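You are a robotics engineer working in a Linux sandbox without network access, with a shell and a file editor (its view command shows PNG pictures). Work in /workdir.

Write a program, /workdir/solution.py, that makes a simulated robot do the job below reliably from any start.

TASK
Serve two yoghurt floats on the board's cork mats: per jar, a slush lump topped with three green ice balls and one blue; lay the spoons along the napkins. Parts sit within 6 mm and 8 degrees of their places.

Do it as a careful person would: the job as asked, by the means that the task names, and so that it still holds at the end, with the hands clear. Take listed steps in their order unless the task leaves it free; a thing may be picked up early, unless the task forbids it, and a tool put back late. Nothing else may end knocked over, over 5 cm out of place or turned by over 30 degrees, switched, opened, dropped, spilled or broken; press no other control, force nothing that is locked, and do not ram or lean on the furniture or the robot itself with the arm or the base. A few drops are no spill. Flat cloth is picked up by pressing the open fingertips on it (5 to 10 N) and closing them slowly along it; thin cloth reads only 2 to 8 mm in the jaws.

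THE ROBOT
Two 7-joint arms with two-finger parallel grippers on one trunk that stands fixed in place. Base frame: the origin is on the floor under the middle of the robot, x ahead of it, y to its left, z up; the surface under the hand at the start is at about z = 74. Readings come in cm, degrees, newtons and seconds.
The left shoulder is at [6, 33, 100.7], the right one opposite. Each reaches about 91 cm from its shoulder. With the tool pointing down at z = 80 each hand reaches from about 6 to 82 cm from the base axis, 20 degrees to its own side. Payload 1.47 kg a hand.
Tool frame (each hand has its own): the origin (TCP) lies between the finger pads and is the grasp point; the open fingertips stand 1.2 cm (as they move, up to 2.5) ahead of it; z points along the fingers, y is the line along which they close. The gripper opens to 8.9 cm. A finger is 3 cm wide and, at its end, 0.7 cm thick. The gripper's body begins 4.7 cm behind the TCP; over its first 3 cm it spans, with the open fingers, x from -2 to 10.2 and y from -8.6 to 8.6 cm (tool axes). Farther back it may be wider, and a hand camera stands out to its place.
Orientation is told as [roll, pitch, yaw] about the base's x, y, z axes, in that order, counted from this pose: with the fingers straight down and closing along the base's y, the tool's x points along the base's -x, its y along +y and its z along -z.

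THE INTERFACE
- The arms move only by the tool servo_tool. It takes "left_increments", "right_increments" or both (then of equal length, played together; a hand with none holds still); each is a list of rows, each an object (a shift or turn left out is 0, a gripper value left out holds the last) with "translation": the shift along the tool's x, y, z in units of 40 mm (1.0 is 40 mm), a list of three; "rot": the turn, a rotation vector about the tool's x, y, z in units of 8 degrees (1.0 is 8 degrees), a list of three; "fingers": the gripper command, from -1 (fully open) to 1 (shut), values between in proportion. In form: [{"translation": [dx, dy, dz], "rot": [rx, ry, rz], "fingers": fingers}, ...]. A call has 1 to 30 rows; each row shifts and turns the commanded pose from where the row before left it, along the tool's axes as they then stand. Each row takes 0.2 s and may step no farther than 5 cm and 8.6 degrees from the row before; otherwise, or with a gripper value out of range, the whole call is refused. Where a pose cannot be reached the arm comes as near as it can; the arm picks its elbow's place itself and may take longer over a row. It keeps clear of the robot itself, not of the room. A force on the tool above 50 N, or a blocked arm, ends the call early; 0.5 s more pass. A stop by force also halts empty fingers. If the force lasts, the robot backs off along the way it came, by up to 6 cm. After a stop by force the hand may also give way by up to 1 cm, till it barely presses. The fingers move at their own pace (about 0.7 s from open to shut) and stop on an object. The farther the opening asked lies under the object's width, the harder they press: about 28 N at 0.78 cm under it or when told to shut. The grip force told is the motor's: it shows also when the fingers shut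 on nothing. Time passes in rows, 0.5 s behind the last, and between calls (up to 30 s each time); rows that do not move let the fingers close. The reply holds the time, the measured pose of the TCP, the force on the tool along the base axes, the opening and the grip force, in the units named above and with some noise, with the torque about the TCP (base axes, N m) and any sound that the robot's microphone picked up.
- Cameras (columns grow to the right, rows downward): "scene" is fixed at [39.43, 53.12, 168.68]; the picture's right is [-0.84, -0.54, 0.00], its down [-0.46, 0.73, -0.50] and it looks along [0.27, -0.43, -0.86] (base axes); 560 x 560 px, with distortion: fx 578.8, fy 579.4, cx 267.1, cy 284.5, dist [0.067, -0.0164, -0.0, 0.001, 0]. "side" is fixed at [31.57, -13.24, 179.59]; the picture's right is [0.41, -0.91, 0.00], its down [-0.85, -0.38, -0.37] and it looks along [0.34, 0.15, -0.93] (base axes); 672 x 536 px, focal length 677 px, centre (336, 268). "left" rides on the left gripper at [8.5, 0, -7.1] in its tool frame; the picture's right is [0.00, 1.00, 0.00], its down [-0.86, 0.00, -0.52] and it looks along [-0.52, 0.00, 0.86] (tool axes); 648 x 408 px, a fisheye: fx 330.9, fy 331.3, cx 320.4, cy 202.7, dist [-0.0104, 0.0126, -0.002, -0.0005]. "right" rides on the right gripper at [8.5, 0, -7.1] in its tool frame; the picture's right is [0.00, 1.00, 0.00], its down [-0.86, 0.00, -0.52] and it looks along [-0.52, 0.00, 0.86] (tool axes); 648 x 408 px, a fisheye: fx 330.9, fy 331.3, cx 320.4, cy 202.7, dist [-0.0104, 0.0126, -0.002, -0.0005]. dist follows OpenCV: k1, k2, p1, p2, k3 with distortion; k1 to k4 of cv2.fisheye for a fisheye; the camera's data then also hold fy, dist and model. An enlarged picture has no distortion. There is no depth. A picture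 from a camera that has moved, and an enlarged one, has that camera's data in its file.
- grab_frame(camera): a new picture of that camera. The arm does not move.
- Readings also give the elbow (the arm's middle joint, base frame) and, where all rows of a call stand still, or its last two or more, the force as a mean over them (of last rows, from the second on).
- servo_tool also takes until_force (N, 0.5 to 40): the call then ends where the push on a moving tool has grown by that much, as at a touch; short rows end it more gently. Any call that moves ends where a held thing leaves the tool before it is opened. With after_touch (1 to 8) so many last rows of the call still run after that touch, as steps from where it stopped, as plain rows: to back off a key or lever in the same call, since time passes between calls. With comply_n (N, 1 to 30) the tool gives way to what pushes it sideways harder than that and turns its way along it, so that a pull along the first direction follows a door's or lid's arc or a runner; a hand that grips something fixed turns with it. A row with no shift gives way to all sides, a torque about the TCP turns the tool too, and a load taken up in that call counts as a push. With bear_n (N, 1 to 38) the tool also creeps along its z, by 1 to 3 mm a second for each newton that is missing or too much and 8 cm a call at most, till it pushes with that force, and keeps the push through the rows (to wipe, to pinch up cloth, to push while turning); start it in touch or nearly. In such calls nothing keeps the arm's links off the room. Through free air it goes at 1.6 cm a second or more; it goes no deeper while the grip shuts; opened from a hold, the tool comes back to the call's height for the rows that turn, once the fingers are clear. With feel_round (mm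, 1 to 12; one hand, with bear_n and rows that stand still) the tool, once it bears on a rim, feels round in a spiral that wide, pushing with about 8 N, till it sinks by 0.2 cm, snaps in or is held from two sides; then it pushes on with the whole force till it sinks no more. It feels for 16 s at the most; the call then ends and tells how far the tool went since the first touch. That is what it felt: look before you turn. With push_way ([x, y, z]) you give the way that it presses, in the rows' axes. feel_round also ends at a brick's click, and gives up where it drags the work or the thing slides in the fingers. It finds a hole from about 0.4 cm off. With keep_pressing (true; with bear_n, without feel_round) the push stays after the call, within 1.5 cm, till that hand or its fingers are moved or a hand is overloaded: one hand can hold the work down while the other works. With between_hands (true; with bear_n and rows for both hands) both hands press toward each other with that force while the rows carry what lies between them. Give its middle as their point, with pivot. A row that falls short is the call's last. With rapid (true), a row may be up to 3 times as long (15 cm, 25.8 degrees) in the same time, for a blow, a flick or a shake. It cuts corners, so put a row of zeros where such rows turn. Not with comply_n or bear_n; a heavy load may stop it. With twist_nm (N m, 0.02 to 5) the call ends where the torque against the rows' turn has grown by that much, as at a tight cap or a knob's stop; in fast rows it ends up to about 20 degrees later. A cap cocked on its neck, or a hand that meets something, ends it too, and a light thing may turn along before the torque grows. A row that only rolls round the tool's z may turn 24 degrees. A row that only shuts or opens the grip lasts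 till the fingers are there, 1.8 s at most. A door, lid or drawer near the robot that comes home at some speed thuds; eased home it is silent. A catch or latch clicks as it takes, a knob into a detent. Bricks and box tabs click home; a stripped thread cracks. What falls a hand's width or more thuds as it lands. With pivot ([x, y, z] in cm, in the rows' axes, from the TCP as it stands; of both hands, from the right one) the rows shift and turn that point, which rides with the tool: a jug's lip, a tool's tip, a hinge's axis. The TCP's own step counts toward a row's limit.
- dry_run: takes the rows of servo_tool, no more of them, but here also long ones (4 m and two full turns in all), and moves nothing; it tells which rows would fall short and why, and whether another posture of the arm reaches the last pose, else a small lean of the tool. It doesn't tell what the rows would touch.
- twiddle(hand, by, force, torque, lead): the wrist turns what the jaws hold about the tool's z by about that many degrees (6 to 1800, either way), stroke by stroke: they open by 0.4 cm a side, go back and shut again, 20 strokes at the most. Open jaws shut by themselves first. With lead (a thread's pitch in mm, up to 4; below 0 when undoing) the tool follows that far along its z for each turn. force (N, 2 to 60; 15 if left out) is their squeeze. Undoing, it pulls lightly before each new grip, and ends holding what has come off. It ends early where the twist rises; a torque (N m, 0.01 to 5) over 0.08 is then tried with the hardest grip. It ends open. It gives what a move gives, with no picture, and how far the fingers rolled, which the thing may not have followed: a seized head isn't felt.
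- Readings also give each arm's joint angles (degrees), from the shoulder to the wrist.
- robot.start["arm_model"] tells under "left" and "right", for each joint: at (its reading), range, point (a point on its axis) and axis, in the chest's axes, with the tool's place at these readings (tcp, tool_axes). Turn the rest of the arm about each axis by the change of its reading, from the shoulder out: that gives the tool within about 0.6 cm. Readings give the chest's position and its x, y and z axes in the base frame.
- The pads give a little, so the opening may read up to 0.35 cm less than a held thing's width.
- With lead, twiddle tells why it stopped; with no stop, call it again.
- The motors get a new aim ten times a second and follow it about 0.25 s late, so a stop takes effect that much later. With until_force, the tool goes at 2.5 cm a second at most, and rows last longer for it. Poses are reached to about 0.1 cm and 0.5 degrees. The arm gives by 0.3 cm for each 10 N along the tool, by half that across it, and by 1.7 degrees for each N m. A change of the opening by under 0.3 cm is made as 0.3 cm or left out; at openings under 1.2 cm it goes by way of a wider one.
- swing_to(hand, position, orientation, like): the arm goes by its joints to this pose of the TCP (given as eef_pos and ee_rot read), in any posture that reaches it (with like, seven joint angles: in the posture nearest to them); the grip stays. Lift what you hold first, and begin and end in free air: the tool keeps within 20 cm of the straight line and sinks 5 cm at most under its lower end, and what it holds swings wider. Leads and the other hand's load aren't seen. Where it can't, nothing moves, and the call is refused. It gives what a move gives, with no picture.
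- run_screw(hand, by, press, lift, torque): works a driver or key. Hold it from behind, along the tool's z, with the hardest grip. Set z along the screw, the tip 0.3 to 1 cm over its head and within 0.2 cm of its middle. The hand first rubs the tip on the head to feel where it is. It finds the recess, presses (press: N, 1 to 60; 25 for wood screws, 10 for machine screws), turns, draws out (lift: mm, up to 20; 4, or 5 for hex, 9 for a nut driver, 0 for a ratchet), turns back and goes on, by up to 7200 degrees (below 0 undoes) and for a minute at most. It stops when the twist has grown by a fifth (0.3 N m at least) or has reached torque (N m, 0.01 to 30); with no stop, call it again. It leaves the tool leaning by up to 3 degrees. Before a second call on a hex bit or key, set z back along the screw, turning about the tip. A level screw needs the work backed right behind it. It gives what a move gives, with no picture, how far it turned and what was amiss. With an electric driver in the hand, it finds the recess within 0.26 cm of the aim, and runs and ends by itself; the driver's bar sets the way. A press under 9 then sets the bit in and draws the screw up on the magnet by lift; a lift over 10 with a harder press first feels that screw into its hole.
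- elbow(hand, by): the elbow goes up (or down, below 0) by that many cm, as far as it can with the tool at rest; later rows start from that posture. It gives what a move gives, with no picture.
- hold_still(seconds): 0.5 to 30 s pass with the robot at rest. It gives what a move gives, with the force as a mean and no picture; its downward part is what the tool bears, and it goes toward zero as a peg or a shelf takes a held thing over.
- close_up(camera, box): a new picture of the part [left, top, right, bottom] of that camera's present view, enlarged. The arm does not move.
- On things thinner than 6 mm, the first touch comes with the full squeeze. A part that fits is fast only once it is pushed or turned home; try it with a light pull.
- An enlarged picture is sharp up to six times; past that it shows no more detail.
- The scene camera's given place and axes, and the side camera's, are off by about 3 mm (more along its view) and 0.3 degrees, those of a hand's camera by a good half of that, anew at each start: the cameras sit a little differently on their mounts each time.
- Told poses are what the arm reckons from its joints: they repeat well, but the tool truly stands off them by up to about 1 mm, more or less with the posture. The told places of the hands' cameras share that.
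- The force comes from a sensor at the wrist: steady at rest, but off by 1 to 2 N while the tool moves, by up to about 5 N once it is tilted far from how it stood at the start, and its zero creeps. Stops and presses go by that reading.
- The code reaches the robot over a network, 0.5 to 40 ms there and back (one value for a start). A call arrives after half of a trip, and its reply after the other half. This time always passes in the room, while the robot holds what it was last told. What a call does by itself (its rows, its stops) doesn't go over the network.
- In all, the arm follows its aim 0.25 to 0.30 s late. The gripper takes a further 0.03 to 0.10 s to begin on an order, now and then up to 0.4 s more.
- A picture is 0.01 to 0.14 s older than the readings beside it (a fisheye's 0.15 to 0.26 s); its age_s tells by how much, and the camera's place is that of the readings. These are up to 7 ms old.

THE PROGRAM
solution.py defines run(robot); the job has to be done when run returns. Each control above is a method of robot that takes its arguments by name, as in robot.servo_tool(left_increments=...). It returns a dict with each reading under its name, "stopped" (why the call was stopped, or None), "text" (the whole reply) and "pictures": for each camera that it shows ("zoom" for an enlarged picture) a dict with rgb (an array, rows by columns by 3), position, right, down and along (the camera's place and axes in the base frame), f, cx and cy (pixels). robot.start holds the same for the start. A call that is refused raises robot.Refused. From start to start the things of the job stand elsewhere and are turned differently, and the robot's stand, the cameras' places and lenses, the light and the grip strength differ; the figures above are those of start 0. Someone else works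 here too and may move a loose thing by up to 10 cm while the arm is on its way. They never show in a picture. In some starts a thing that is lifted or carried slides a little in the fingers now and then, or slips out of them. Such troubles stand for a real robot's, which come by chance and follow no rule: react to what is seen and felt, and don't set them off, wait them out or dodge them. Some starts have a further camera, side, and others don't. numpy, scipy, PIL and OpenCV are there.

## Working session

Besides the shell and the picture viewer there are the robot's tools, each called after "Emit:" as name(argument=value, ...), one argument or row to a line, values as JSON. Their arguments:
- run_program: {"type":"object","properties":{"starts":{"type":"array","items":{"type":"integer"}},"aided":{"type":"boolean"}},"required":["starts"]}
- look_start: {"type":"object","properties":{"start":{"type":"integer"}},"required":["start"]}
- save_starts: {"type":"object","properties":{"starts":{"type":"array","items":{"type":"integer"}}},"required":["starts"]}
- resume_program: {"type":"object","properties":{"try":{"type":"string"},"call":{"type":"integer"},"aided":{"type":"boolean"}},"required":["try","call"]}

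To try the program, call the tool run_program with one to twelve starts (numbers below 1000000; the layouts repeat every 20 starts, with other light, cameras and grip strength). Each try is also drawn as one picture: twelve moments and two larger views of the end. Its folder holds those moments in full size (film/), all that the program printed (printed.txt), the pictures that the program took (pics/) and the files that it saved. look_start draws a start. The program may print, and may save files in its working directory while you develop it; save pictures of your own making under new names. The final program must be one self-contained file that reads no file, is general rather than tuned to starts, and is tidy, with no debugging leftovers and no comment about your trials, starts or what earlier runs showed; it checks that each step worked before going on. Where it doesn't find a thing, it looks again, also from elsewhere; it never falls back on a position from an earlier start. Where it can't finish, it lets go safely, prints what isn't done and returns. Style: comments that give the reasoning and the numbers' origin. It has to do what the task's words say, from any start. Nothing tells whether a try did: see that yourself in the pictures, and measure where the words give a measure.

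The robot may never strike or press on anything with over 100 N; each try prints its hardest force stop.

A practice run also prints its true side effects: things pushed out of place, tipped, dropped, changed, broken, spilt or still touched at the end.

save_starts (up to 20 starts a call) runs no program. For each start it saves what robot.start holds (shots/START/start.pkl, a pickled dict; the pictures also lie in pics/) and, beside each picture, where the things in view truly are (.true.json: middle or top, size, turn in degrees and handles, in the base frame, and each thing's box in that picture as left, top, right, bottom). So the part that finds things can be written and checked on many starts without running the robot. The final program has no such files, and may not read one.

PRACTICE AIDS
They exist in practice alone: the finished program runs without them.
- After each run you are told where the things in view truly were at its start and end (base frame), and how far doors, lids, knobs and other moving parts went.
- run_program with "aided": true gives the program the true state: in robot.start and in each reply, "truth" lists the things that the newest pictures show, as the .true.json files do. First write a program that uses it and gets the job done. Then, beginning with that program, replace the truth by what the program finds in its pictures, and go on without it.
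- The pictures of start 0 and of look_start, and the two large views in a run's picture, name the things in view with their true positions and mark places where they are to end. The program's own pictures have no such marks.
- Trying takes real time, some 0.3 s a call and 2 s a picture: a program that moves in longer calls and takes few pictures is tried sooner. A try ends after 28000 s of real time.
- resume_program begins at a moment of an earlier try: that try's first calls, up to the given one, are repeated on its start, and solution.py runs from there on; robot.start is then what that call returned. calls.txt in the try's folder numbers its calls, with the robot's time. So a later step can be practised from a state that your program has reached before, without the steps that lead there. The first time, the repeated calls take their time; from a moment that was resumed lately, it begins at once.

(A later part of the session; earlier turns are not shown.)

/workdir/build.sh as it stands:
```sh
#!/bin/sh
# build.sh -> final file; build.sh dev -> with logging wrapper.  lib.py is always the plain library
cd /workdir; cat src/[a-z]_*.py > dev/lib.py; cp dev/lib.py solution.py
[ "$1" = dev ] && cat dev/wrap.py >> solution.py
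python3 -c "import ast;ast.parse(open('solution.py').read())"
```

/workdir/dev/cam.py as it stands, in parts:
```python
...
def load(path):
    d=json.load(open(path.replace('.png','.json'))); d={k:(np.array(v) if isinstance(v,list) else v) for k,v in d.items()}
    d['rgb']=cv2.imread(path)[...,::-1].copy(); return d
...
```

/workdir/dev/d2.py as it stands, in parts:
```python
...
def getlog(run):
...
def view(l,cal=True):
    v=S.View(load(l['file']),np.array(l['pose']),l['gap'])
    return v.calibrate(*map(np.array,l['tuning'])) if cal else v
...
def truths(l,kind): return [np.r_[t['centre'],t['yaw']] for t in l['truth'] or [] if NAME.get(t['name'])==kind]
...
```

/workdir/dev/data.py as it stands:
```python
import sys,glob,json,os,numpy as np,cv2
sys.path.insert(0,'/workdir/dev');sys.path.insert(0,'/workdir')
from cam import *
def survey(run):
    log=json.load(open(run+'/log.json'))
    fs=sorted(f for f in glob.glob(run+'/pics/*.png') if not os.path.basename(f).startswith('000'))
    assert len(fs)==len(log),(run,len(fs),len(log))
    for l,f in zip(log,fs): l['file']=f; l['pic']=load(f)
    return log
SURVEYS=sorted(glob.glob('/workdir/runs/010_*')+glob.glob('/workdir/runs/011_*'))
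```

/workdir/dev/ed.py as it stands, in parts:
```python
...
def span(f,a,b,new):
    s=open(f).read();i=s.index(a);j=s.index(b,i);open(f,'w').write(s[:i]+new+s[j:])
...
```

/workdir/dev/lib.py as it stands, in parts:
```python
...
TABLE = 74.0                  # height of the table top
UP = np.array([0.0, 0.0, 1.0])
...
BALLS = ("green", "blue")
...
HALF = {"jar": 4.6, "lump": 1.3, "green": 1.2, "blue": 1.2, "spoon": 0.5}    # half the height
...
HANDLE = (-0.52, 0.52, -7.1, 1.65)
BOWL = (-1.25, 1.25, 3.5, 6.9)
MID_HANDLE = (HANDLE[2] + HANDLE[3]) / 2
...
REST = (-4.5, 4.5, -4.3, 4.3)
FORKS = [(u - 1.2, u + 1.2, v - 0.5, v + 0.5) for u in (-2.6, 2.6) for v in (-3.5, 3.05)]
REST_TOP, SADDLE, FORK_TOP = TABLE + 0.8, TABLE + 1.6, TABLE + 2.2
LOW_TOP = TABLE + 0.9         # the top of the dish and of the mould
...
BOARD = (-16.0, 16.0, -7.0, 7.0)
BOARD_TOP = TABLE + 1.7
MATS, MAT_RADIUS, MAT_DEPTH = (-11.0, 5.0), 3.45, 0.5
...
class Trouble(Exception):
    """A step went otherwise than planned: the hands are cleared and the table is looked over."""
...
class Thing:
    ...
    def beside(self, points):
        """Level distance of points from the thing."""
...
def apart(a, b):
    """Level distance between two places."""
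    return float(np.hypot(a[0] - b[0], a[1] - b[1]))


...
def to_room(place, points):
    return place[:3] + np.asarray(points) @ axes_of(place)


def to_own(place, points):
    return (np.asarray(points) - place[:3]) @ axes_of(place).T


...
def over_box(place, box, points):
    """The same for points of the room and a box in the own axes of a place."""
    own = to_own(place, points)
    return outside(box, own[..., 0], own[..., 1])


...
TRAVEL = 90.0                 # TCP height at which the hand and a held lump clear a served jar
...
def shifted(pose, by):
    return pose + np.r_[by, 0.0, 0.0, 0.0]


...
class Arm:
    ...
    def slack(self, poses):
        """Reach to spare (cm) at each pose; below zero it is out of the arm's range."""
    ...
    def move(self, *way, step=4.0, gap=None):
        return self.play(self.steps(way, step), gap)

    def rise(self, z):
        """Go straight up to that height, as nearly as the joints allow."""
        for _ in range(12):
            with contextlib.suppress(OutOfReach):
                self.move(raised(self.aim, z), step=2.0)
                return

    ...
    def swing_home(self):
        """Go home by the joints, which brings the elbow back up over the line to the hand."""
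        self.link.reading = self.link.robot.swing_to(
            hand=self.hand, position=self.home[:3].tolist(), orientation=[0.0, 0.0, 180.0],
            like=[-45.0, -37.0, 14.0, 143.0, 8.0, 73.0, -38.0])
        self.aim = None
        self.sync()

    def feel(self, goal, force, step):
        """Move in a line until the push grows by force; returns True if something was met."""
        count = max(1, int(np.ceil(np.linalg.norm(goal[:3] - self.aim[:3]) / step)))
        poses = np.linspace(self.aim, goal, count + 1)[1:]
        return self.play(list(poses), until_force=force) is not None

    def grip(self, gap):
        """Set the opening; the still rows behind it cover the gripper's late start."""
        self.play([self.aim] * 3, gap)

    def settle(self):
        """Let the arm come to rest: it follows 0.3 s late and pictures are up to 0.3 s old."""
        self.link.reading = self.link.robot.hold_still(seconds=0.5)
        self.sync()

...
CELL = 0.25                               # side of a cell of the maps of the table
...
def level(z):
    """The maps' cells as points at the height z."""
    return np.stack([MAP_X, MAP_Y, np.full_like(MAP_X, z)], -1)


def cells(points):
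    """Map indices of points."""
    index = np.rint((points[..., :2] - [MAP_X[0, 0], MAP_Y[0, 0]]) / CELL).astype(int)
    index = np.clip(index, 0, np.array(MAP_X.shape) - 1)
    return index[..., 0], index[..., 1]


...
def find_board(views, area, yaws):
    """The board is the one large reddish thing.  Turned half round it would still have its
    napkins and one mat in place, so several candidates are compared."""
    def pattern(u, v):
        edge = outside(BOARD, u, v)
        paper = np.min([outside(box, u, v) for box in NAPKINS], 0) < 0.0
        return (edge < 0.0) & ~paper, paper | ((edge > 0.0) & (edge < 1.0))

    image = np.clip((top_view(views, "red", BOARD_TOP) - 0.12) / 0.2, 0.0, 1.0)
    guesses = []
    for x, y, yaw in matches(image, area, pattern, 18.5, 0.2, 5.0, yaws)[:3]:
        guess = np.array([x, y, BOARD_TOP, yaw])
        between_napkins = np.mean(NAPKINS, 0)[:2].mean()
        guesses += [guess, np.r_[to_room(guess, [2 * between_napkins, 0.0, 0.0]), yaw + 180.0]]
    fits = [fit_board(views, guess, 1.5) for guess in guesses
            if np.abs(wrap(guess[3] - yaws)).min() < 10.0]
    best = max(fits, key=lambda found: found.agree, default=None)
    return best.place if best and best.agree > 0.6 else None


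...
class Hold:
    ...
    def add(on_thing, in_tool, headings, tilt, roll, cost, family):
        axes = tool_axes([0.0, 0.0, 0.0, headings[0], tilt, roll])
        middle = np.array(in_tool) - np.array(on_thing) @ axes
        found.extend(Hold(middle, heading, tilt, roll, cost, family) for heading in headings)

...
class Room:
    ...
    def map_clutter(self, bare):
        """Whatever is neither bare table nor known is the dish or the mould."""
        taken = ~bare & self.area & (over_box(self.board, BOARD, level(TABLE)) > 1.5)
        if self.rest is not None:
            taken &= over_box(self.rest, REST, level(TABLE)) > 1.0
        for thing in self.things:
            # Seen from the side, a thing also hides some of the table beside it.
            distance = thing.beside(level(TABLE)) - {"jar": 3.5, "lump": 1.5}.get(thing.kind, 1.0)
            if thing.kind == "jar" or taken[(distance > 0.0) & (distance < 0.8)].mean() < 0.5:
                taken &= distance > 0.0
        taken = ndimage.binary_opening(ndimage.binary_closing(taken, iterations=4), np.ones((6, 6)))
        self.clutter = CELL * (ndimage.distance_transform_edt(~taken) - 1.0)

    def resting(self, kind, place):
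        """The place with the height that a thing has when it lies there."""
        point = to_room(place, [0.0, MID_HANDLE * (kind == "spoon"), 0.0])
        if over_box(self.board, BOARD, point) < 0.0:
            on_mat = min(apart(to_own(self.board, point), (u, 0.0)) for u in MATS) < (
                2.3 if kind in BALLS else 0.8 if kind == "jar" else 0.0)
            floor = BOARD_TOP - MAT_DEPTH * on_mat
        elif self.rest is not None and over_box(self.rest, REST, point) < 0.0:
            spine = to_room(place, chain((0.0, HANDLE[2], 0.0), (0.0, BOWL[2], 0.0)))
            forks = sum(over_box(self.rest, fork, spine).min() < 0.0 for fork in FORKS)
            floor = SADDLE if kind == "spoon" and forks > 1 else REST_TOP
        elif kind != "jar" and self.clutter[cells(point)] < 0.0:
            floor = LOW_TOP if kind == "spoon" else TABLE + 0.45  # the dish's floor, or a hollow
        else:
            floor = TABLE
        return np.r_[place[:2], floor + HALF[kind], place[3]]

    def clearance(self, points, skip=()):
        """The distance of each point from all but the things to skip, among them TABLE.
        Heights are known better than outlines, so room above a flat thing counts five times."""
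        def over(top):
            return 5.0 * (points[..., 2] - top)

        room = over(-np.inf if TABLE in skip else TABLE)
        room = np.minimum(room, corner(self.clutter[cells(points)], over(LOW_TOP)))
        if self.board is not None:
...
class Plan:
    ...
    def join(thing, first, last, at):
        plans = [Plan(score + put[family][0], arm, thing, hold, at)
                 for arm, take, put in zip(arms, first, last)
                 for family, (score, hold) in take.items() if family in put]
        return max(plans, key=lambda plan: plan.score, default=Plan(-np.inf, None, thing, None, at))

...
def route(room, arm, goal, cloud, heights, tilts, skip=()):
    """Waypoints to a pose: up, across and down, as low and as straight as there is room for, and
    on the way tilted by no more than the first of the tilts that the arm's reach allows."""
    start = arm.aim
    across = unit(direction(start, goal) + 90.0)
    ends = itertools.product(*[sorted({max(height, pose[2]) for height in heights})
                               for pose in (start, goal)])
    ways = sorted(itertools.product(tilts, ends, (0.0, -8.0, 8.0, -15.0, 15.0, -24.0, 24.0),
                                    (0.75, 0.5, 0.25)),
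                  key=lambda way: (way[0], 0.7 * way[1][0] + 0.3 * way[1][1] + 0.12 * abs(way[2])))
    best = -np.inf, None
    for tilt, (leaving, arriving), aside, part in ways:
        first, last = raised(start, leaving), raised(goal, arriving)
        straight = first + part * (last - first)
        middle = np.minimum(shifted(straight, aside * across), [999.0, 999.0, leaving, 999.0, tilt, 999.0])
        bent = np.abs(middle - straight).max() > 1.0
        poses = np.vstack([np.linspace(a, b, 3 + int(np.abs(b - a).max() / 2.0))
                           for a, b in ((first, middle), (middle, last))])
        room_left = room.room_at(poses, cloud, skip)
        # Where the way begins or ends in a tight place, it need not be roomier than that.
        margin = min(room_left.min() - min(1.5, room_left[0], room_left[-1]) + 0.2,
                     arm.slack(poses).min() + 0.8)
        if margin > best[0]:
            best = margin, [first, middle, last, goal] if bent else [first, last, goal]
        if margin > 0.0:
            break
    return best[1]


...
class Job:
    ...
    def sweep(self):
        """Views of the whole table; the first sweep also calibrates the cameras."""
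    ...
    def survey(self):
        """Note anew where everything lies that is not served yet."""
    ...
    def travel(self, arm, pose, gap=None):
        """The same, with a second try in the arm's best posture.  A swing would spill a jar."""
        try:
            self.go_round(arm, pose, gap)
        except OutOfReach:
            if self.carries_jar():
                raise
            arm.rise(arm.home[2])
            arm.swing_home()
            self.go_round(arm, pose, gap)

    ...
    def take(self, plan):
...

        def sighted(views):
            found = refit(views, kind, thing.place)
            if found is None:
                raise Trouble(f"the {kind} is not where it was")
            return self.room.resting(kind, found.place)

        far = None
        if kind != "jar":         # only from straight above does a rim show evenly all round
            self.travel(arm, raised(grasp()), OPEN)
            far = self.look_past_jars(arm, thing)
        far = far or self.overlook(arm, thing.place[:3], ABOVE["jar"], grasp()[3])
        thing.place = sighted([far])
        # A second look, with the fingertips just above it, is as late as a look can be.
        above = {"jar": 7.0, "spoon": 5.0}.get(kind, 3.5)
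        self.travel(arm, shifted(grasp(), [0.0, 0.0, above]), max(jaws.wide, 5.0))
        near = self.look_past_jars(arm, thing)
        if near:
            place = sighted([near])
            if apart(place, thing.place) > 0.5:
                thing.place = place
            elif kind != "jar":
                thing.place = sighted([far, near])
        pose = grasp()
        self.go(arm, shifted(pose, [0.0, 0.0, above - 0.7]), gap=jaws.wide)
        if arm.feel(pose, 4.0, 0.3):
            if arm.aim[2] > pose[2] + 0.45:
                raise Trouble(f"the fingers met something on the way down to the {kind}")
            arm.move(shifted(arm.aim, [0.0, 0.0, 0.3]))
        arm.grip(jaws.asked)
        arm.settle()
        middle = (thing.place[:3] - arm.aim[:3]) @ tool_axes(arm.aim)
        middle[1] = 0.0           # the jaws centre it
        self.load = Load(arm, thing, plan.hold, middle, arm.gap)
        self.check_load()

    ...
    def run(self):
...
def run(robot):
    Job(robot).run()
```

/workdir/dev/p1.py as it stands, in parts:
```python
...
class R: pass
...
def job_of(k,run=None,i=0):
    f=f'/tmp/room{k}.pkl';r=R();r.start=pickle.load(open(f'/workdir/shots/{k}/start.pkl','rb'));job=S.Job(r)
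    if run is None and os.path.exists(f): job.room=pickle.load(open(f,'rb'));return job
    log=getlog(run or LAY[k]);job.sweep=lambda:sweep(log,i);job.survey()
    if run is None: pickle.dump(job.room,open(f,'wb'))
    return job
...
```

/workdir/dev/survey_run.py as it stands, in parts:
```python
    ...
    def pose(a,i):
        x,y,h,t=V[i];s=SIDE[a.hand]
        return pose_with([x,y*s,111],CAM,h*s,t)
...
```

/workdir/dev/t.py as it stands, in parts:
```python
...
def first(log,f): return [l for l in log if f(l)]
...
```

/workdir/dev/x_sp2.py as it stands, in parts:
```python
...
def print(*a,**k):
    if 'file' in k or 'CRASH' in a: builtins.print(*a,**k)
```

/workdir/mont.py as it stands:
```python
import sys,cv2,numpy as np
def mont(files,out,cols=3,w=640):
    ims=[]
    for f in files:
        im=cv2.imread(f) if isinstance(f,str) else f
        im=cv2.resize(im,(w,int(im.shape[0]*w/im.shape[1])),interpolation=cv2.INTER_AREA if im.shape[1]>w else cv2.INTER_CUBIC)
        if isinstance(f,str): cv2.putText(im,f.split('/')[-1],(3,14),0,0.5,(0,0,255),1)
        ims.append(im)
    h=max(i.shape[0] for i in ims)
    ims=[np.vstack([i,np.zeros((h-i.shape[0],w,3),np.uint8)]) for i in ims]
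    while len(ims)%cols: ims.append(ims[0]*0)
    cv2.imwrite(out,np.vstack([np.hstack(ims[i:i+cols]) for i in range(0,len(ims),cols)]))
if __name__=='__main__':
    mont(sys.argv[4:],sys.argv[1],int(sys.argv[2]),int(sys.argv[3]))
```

```bash
cd /workdir; grep -n -B12 -m1 "short" runs/045_start659/notes.txt | cut -c1-260; grep -A40 -m1 "short" runs/045_start659/notes.txt | grep -v "short: right \[ 12.  14. 100" | cut -c1-220 | head -14; echo; head -40 runs/045_start644/notes.txt | cut -c1-170 | grep -vE "board|rest"
```

```text
316-[272 t2068] check jar 1 [  -0.07   -0.03   -0.01 -190.9 ] 0.0
317-[273 t2079] rim [ 0.01 -0.06] 0.98 1.0
318-[273 t2079] stock off []
319-[274 t2083] board [-0.04  0.    0.    0.02] 0.95 0.55
320-[274 t2083] check jar 2 [  -0.02    0.01   -0.01 -190.92] 0.0
321-[275 t2086] rim [-0.02 -0.03] 1.0 1.0
322-[275 t2086] stock off []
323-[276 t2091] board [ 0.02  0.01  0.01 -0.07] 0.94 0.48
324-[276 t2091] check spoon 1 [-0.07  0.1  -0.01 -0.1 ] 0.0
325-[276 t2091] plan spoon 2 right [20.52 -3.52 74.5  28.93] (-2.7249999999999996, 90.0, 16.0, 5.0) 90.0 16.0 -4.23
326-[277 t2101] board [-0.01 -0.03  0.   -0.01] 0.95 0.54
327-[279 t2119] took [19.74 -3.37 74.5  28.79] [2.58 0.   3.49] 1.12 28.2
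328:   short: right [ 27.  -2.  81. -79.  16.   5.] [ 12.  14.  80. -18.  17.   5.] [ 46.  25.  45. 124. -48.  50. 142.] 1.3 ['19: the arm would meet the other arm; short by 0.6 cm and 3.0 degrees)']
   short: right [ 27.  -2.  81. -79.  16.   5.] [ 12.  14.  80. -18.  17.   5.] [ 46.  25.  45. 124. -48.  50. 142.] 1.3 ['19: the arm would meet the other arm; short by 0.6 cm and 3.0 degrees)']
   swing right [ 11.64  14.2   79.73 -18.1   16.6    4.7 ] [45.6, 24.8, 45.6, 124.0, -48.1, 49.8, 141.6]
[280 t2149] board [ 0.03 -0.15  0.    0.71] 0.93 0.28
[280 t2159] down True [ 0.01 -0.01  0.06  0.16  0.2   0.3 ]
[280 t2159] release [ 27.35  -1.62  78.9  -79.    16.2    5.3 ] 1.08 27.6 [ 0.6 -3.   1.5]
[281 t2168] board [ 0.02 -0.22  0.    0.72] 0.89 0.57
[281 t2168] check spoon 2 [ 0.07  0.33 -0.02  1.81] 180.0
   swing right [ 32. -48. 100.   0.   0.   0.] [-4.7, -38.0, -20.3, 142.4, -12.7, 73.8, -17.4]
[283 t2190] took [ 28.48  -5.02  76.2  193.37] [-2.42  0.    3.92] 1.12 27.4
[283 t2207] down True [ 0.04  0.03 -0.02 -0.1   0.1  -0.  ]
[283 t2207] release [ 41.85  15.03  77.08  -0.1  -23.9   -0.  ] 1.08 27.4 [ 0.3 -2.8  0.9]
[285 t2231] took [  38.05   15.09   74.5  -270.43] [-0.08  0.    2.17] 1.08 28.1
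   swing left [ 32.  48. 100.   0.   0.   0.] [-153.5, 50.4, 138.5, 140.6, -31.0, 82.8, 1.6]
[285 t2269] down True [ 0.02  0.09  0.82  0.2   0.   -0.  ]

[0 t0] clear 8.88 8.88 
   swing right [ 32. -48. 100.  -0.   0.   0.] [4.0, -40.1, -26.7, 142.1, -17.3, 75.5, -12.5]
[8 t39] survey [62.71 -0.23 75.66 -2.59] [2, 2, 6, 2, 2]
[8 t39] plan jar 1 left [78.86 18.03 78.6   0.  ] 16.0 345.0 16.0 -1.78
[11 t73] took [78.81 17.97 78.6   0.  ] [0.06 0.   1.41] 7.81 25.6
   servo: stopped in row 2 (left hand): the held thing left the tool; the commanded pose is now the measured one [] 80.4
TROUBLE the jar is not in the fingers
[11 t80] clear 6.64 8.88 
[19 t114] survey [62.69 -0.22 75.66 -2.49] [2, 2, 6, 2, 2]
[19 t114] plan jar 1 left [71.44 12.74 78.6   0.  ] 0.0 345.0 0.0 -0.2
[22 t146] took [71.46 12.66 78.6   0.  ] [-0.02  0.    1.18] 7.81 26.1
[23 t164] down True [-0.04  0.03  0.03 -0.1   0.3   0.1 ]
[23 t164] release [ 51.63   0.29  80.97 -30.1    0.3    0.1 ] 7.81 26.1 [-0.3 -0.4 -2.5]
[24 t172] check jar 1 [-0.06  0.04  0.04  2.8 ] 0.0
[24 t172] plan jar 2 left [83.5  37.26 78.6   0.  ] 24.0 0.0 24.0 -4.0
[27 t203] took [83.5  37.15 78.6   0.  ] [0.   0.   1.73] 7.64 25.9
[28 t225] down True [ 0.04  0.01  0.56 -0.3   0.1  -0.  ]
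[28 t225] release [ 67.03  -0.13  81.91 -30.3   24.1   -0.  ] 7.56 22.9 [ 0.3 -0.5 -1.9]
[29 t233] check jar 2 [-0.09  0.08  0.03  2.64] 0.0
[29 t233] plan spoon 1 right [ 75.41 -20.59  76.1  273.39] (-2.7249999999999996, 90.0, 24.0, 0.0) 90.0 24.0 -1.7
[32 t258] took [ 75.32 -20.59  76.1  273.4 ] [2.43 0.   3.93] 1.09 26.0
[33 t271] down True [ 0.03 -0.01  0.07 -0.24  0.    0.1 ]
[33 t271] release [59.65 -3.97 78.85 87.   24.    0.1 ] 1.09 25.9 [-0.2 -1.2  0.5]
[34 t278] check spoon 1 [ 0.05  0.01  0.01 -0.14] 0.0
[34 t278] plan spoon 2 right [ 75.68 -25.69  76.1  273.54] (-2.7249999999999996, 90.0, 32.0, 0.0) 90.0 32.0 -2.76
[37 t297] took [ 75.66 -25.77  76.1  273.46] [2.   0.   4.38] 1.12 26.3
[37 t300] INJECT spoon [ 76.23 -17.02  78.23 -58.6 ]
```

```bash
cd /workdir; tail -22 runs/045_start659/notes.txt | cut -c1-200; cd dev; python3 - <<'E'
from d2 import *
log=getlog('045_start659');last=None
for n,l in enumerate(log):
    j=sorted(tuple(map(float,t[:3])) for t in truths(l,'jar'))
    if n>270 and j!=last: print(n+1,l['t'],l['by'][1:4],j);last=j
E
```

```text
[285 t2269] down True [ 0.02  0.09  0.82  0.2   0.   -0.  ]
[285 t2269] release [43.39 15.12 77.48  0.1   0.   -0.  ] 0.99 28.2 [ 0.7 -2.6  2.1]
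   swing right [ 32. -48. 100.   0.   0.   0.] [33.0, -55.5, -44.6, 140.1, -35.3, 86.7, 6.1]
[288 t2300] took [  38.13   15.     74.5  -270.1 ] [-0.12  0.    2.14] 0.99 27.7
   swing left [ 32.  48. 100.   0.   0.   0.] [-153.0, 50.8, 138.4, 140.5, -31.1, 83.1, 1.7]
[288 t2336] down True [ 0.02  0.04  0.05 -0.14  0.1  -0.3 ]
[288 t2336] release [43.61 14.94 76.73 -0.3   0.1  -0.3 ] 1.08 27.8 [ 0.5 -3.   1. ]
[289 t2344] plan spoon 2 right [  38.16   14.97   74.5  -270.42] (-4.0249999999999995, 270.0, -16.0, 0.0) 270.0 -16.0 -1.94
[290 t2349] board [ 0.04 -0.06  0.    0.03] 1.0 0.33
[292 t2363] took [  38.13   14.98   74.5  -270.29] [-3.91  0.    3.66] 1.12 28.4
[293 t2369] board [ 0.06 -0.12  0.01 -0.04] 0.63 0.33
[293 t2374] down True [ 0.    0.    0.04  0.01 -0.2  -0.2 ]
[293 t2374] release [ 27.42  -0.69  78.7  101.6  -16.2   -0.2 ] 1.08 27.6 [ 0.6 -3.1  1.1]
[294 t2382] board [ 0.04 -0.04  0.01  0.06] 0.89 0.55
[294 t2382] check spoon 2 [ 0.04 -0.05 -0.03  0.14] 0.0
   swing right [ 32. -48. 100.   0.   0.   0.] [5.4, -40.4, -28.2, 142.0, -18.2, 75.6, -11.9]
[295 t2393] board [-0.11  0.07  0.   -0.02] 0.85 0.42
[295 t2393] check jar 1 [  -0.08   -0.04   -0.03 -191.63] 0.0
[296 t2404] rim [ 0.   -0.02] 1.0 1.0
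[296 t2404] stock off []
TROUBLE the jar is not where it was put
[297 t2415] clear 8.88 8.88 
272 None ['overlook', 'look_at_put', 'check_on_board'] [(36.1, -3.3, 79.8), (51.8, -0.3, 79.8)]
280 None ['put_on_board', 'serve', 'run'] [(40.1, -13.3, 79.2), (51.8, -0.5, 79.8)]
```

```bash
cd /workdir && python3 - <<'E'
import sys;sys.path.insert(0,'dev');from ed import *
span(E_,"    def resting(self, kind, place):","    def clearance(",'''    def ground(self, points):
        """The height of the table under the point(s), or of the flat thing that stands there."""
        z = np.where(self.clutter[cells(points)] < 0.0, LOW_TOP, TABLE)
        tops = [(self.board, BOARD, BOARD_TOP), (self.rest, REST, REST_TOP)]
        for place, box, top in tops + [(self.rest, fork, SADDLE) for fork in FORKS]:
            if place is not None:
                z = np.where(over_box(place, box, points) < 0.0, top, z)
        return z

    def resting(self, kind, place):
        """The place with the height that a thing has when it lies there."""
        floor = self.ground(place[:3])
        if kind == "spoon":       # it bridges the highest ground before and behind its grip
            vs = np.arange(HANDLE[2], BOWL[3], 0.3)
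            z, behind = self.ground(to_room(place, np.outer(vs, [0.0, 1.0, 0.0]))), vs < MID_HANDLE
            share = (MID_HANDLE - vs[behind, None]) / (vs[~behind] - vs[behind, None])
            floor = ((1.0 - share) * z[behind, None] + share * z[~behind]).max()
        elif floor == BOARD_TOP:
            from_mat = min(apart(to_own(self.board, place[:3]), (u, 0.0)) for u in MATS)
            floor = floor - MAT_DEPTH * (from_mat < MAT_RADIUS - (1.15 if kind in BALLS else 2.65))
        elif floor == LOW_TOP:    # on the dish's floor or in one of the mould's hollows
            floor = TABLE + 0.45 * (kind != "jar")
        return np.r_[place[:2], floor + HALF[kind], place[3]]

''')
span(F,"        if arm.feel(pose, 4.0, 0.3):\n            if arm.aim[2] > pose[2] + 0.45:","        arm.grip(jaws.asked)\n        arm.settle()",'''        # What a spoon lies on that is neither in its forks nor on the board is only guessed, so
        # the fingers feel for it.
        doubt = 0.9 * (kind == "spoon" and thing.place[2] < SADDLE + HALF[kind] - 0.1)
        if arm.feel(shifted(pose, -doubt * UP), 4.0, 0.3):
            if arm.aim[2] > pose[2] + 0.45 + doubt:
                raise Trouble(f"the fingers met something on the way down to the {kind}")
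            arm.move(shifted(arm.aim, 0.25 * UP))
        thing.place[2] += bool(doubt) * (arm.aim[2] - pose[2])
''')
sub(F,'''        if kind != "jar":         # only from straight above does a rim show evenly all round
''','''        # Only from about straight above does a rim show evenly all round, and a height not matter.
        if kind != "jar" and plan.hold.tilt >= 0.0:
''')
sub(F,'''            arm.rise(arm.home[2])
            arm.swing_home()
''','''            arm.rise(arm.home[2])
            arm.swing_home()
''')
sub(B,'''        """Go home by the joints, which brings the elbow back up over the line to the hand."""
''','''        """Go home by the joints, which brings the elbow back up over the line to the hand."""
        if self.aim[2] < TRAVEL + 4.0:            # on its way, the tool may sink by 5 cm
            raise Trouble(f"the {self.hand} hand is too low to swing home")
''')
sub(E_,'''                     arm.slack(poses).min() + 0.8)
''','''                     arm.slack(poses).min() + 0.8,
                     middle[0] - min(24.0, first[0], last[0]) + 0.1)      # nearer is the robot's own
''')
E
./build.sh dev; cd dev; cat > s1.py <<'E'
from p1 import *
def one(run):
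    s=int(run.split('start')[1]);log=getlog(run);idx=[k for k,l in enumerate(log) if 'sweep' in l['by']][::8];out=[];seen=set()
    r=R();r.start=pickle.load(open(f'/workdir/shots/{s%20}/start.pkl','rb'));job=S.Job(r)
    for i in idx:
        T=list({tuple(t) for l in log[i:i+8] for t in truths(l,'spoon')})
        key=tuple(sorted(tuple(np.round(t[:2])) for t in T))
        if i and (key in seen or all(t[2] in(76.1,76.2,74.5) for t in T)): continue
        seen.add(key);job.sweep=lambda:[view(l) for l in log[i:i+8]] if i else sweep(log)
        for sl in job.slots: sl.thing=None
        job.room.things=[];job.survey()
        for t in T:
            if t[2] in(76.1,76.2,74.5): continue
            p=min([x for x in job.room.things if x.kind=='spoon'],key=lambda x:S.apart(x.place,t)).place
            out.append(f'{s} {i} true {np.array(t)} err {p-t}')
    return out
if __name__=='__main__':
    for o in Pool(2).imap(one,[f'/workdir/runs/045_start{s}' for s in (657,677,649,642,659)]+[f'/workdir/runs/044_start{s}' for s in (442,590,463,632)]): print('\n'.join(o))
E
time python3 s1.py
```

```text
657 41 true [ 67.1 -33.1  75.5 -40. ] err [  0.06  -0.03  -0.2  180.22]
657 56 true [ 67.8 -33.6  75.3 -39. ] err [  0.03  -0.12   0.   180.66]
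657 71 true [ 68.6 -34.6  75.3 -15. ] err [  0.11  -0.07   0.   179.8 ]
657 86 true [ 60.9 -30.5  75.4 175. ] err [  1.83   5.14  -0.9  164.81]
657 110 true [ 79.2 -11.3  76.3  18. ] err [-2.79  4.55 -0.1  15.67]
677 21 true [ 62.2 -29.6  76.  -90. ] err [  0.17   0.17  -0.79 363.64]
677 39 true [ 62.2 -29.6  76.  -90. ] err [  0.37   0.06  -0.77 363.29]
649 26 true [ 70.9 -26.3  76.3 -87. ] err [ -0.13   0.12  -0.2  359.53]
642 42 true [  74.4  -28.2   76.3 -106. ] err [ -0.07   0.24  -0.65 358.02]
642 122 true [  49.6   -9.3   75.8 -180. ] err [ -0.02   0.03  -0.14 361.17]
659 21 true [ 69.3 -29.4  75.9  82. ] err [ -0.04  -0.15   0.2  178.67]
659 36 true [ 66.3 -31.7  75.3 -98. ] err [ -0.15   0.06  -0.11 359.73]
659 36 true [ 69.3 -29.4  75.9  82. ] err [ -0.05  -0.18   0.2  178.58]
659 55 true [ 66.3 -31.7  75.3 -98. ] err [  0.1   -0.2   -0.07 359.77]
659 72 true [ 66.3 -31.7  75.3 -98. ] err [  0.1   -0.18  -0.07 359.77]
659 93 true [ 66.3 -31.7  75.3 -98. ] err [ -0.1   -0.03  -0.11 359.51]
659 129 true [ 61.8 -31.8  75.4  93. ] err [  0.12  -0.14  -0.54 180.32]
659 147 true [24.8  0.6 76.4 -3. ] err [ -0.11   0.19  -0.72 170.97]
659 163 true [  23.3   -1.    76.  -169. ] err [ -1.78  -2.44  -0.02 300.7 ]
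659 233 true [  26.6    1.2   76.3 -136. ] err [ -0.32  -0.12  -0.1  167.16]
442 114 true [ 59.8 -25.3  75.4 -92. ] err [  0.15  -0.39  -0.9  360.82]
442 133 true [ 59.8 -25.3  75.4 -92. ] err [  0.11  -0.38  -0.9  360.99]
590 159 true [  61.2  -22.4   75.6 -118. ] err [ -0.31  -0.12  -0.39 359.5 ]multiprocessing.pool.RemoteTraceback: 
"""
Traceback (most recent call last):
  File "/workdir/dev/s1.py", line 11, in one
    job.room.things=[];job.survey()
                       ~~~~~~~~~~^^
  File "/workdir/dev/lib.py", line 1479, in survey
    raise Trouble("the board is not in view")
lib.Trouble: the board is not in view
"""

The above exception was the direct cause of the following exception:

Traceback (most recent call last):
  File "/workdir/dev/s1.py", line 18, in <module>
    for o in Pool(2).imap(one,[f'/workdir/runs/045_start{s}' for s in (657,677,649,642,659)]+[f'/workdir/runs/044_start{s}' for s in (442,590,463,632)]): print('\n'.join(o))
             ~~~~~~~~~~~~^^^^^^^^^^^^^^^^^^^^^^^^^^^^^^^^^^^^^^^^^^^^^^^^^^^^^^^^^^^^^^^^^^^^^^^^^^^^^^^^^^^^^^^^^^^^^^^^^^^^^^^^^^^^^^^^^^^^^^^^^^^^^^^
lib.Trouble: the board is not in view

real	2m36.153s
user	4m56.313s
sys	0m11.048s
```

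```bash
cd /workdir && python3 - <<'E'
import sys;sys.path.insert(0,'dev');from ed import *
sub(D,"return best.place if best and best.agree > 0.6 else None","return best.place if best and best.agree > 0.45 else None     # jars may cover both mats")
sub(E_,'''        self.clutter = CELL *''','''        taken = ndimage.binary_closing(taken, iterations=9)       # across a spoon that lies on it
        self.clutter = CELL *''')
E
./build.sh dev; cd dev; sed -i 's/for s in (657,677,649,642,659)\]/for s in (677,)]/' s1.py; python3 s1.py; rm /tmp/room*.pkl; cat > p3.py <<'E'
from p1 import *
def one(k):
    room=job_of(k).room;im=np.dstack([room.area*90,(room.clutter<0)*255,room.area*0]).astype(np.uint8)
    for t in room.things: im[t.beside(S.level(t.place[2]))<0,2]=255
    return cv2.resize(im[::-1,::-1],None,fx=.5,fy=.5,interpolation=cv2.INTER_AREA)
if __name__=='__main__':
    ims=Pool(2).map(one,range(20));cv2.imwrite('/tmp/a.png',np.vstack([np.hstack(ims[k:k+4]) for k in range(0,20,4)]))
E
python3 p3.py
```

```text
677 21 true [ 62.2 -29.6  76.  -90. ] err [  0.17   0.17  -0.29 363.64]
677 39 true [ 62.2 -29.6  76.  -90. ] err [  0.37   0.06  -0.28 363.29]
442 114 true [ 59.8 -25.3  75.4 -92. ] err [  0.15  -0.39  -0.9  360.82]
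442 133 true [ 59.8 -25.3  75.4 -92. ] err [  0.11  -0.38  -0.9  360.99]
590 159 true [  61.2  -22.4   75.6 -118. ] err [ -0.31  -0.12   0.11 359.5 ]
463 117 true [ 72.2 -22.2  75.3  75. ] err [  0.93   1.85   0.8  181.48]
463 134 true [ 72.2 -22.2  75.3  75. ] err [  0.06  -0.06   0.   179.9 ]
463 183 true [ 71.  -20.2  75.9  71. ] err [ -0.02  -0.24   0.2  179.86]
632 121 true [ 74.8 -14.9  74.6  68. ] err [ -0.92   1.63  -0.1  180.06]
```

View /tmp/a.png

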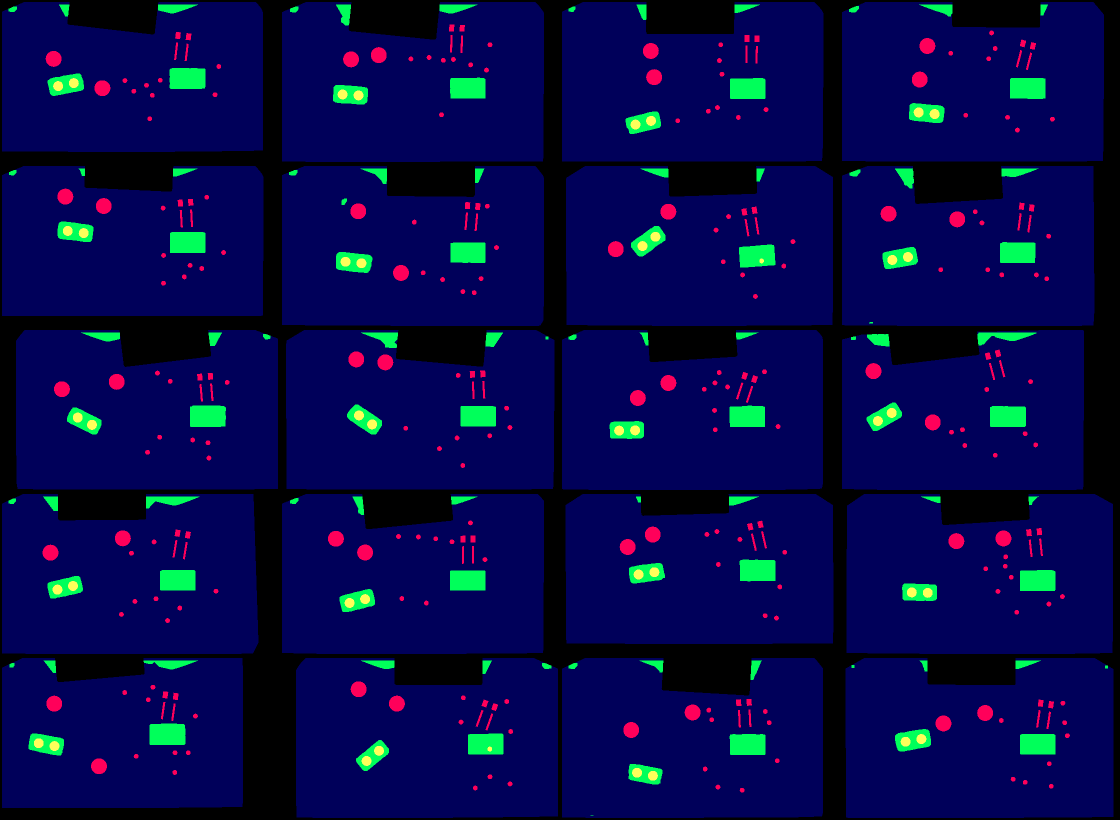

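```bash
cd /workdir && ./build.sh dev
```

```text
(no output)
```

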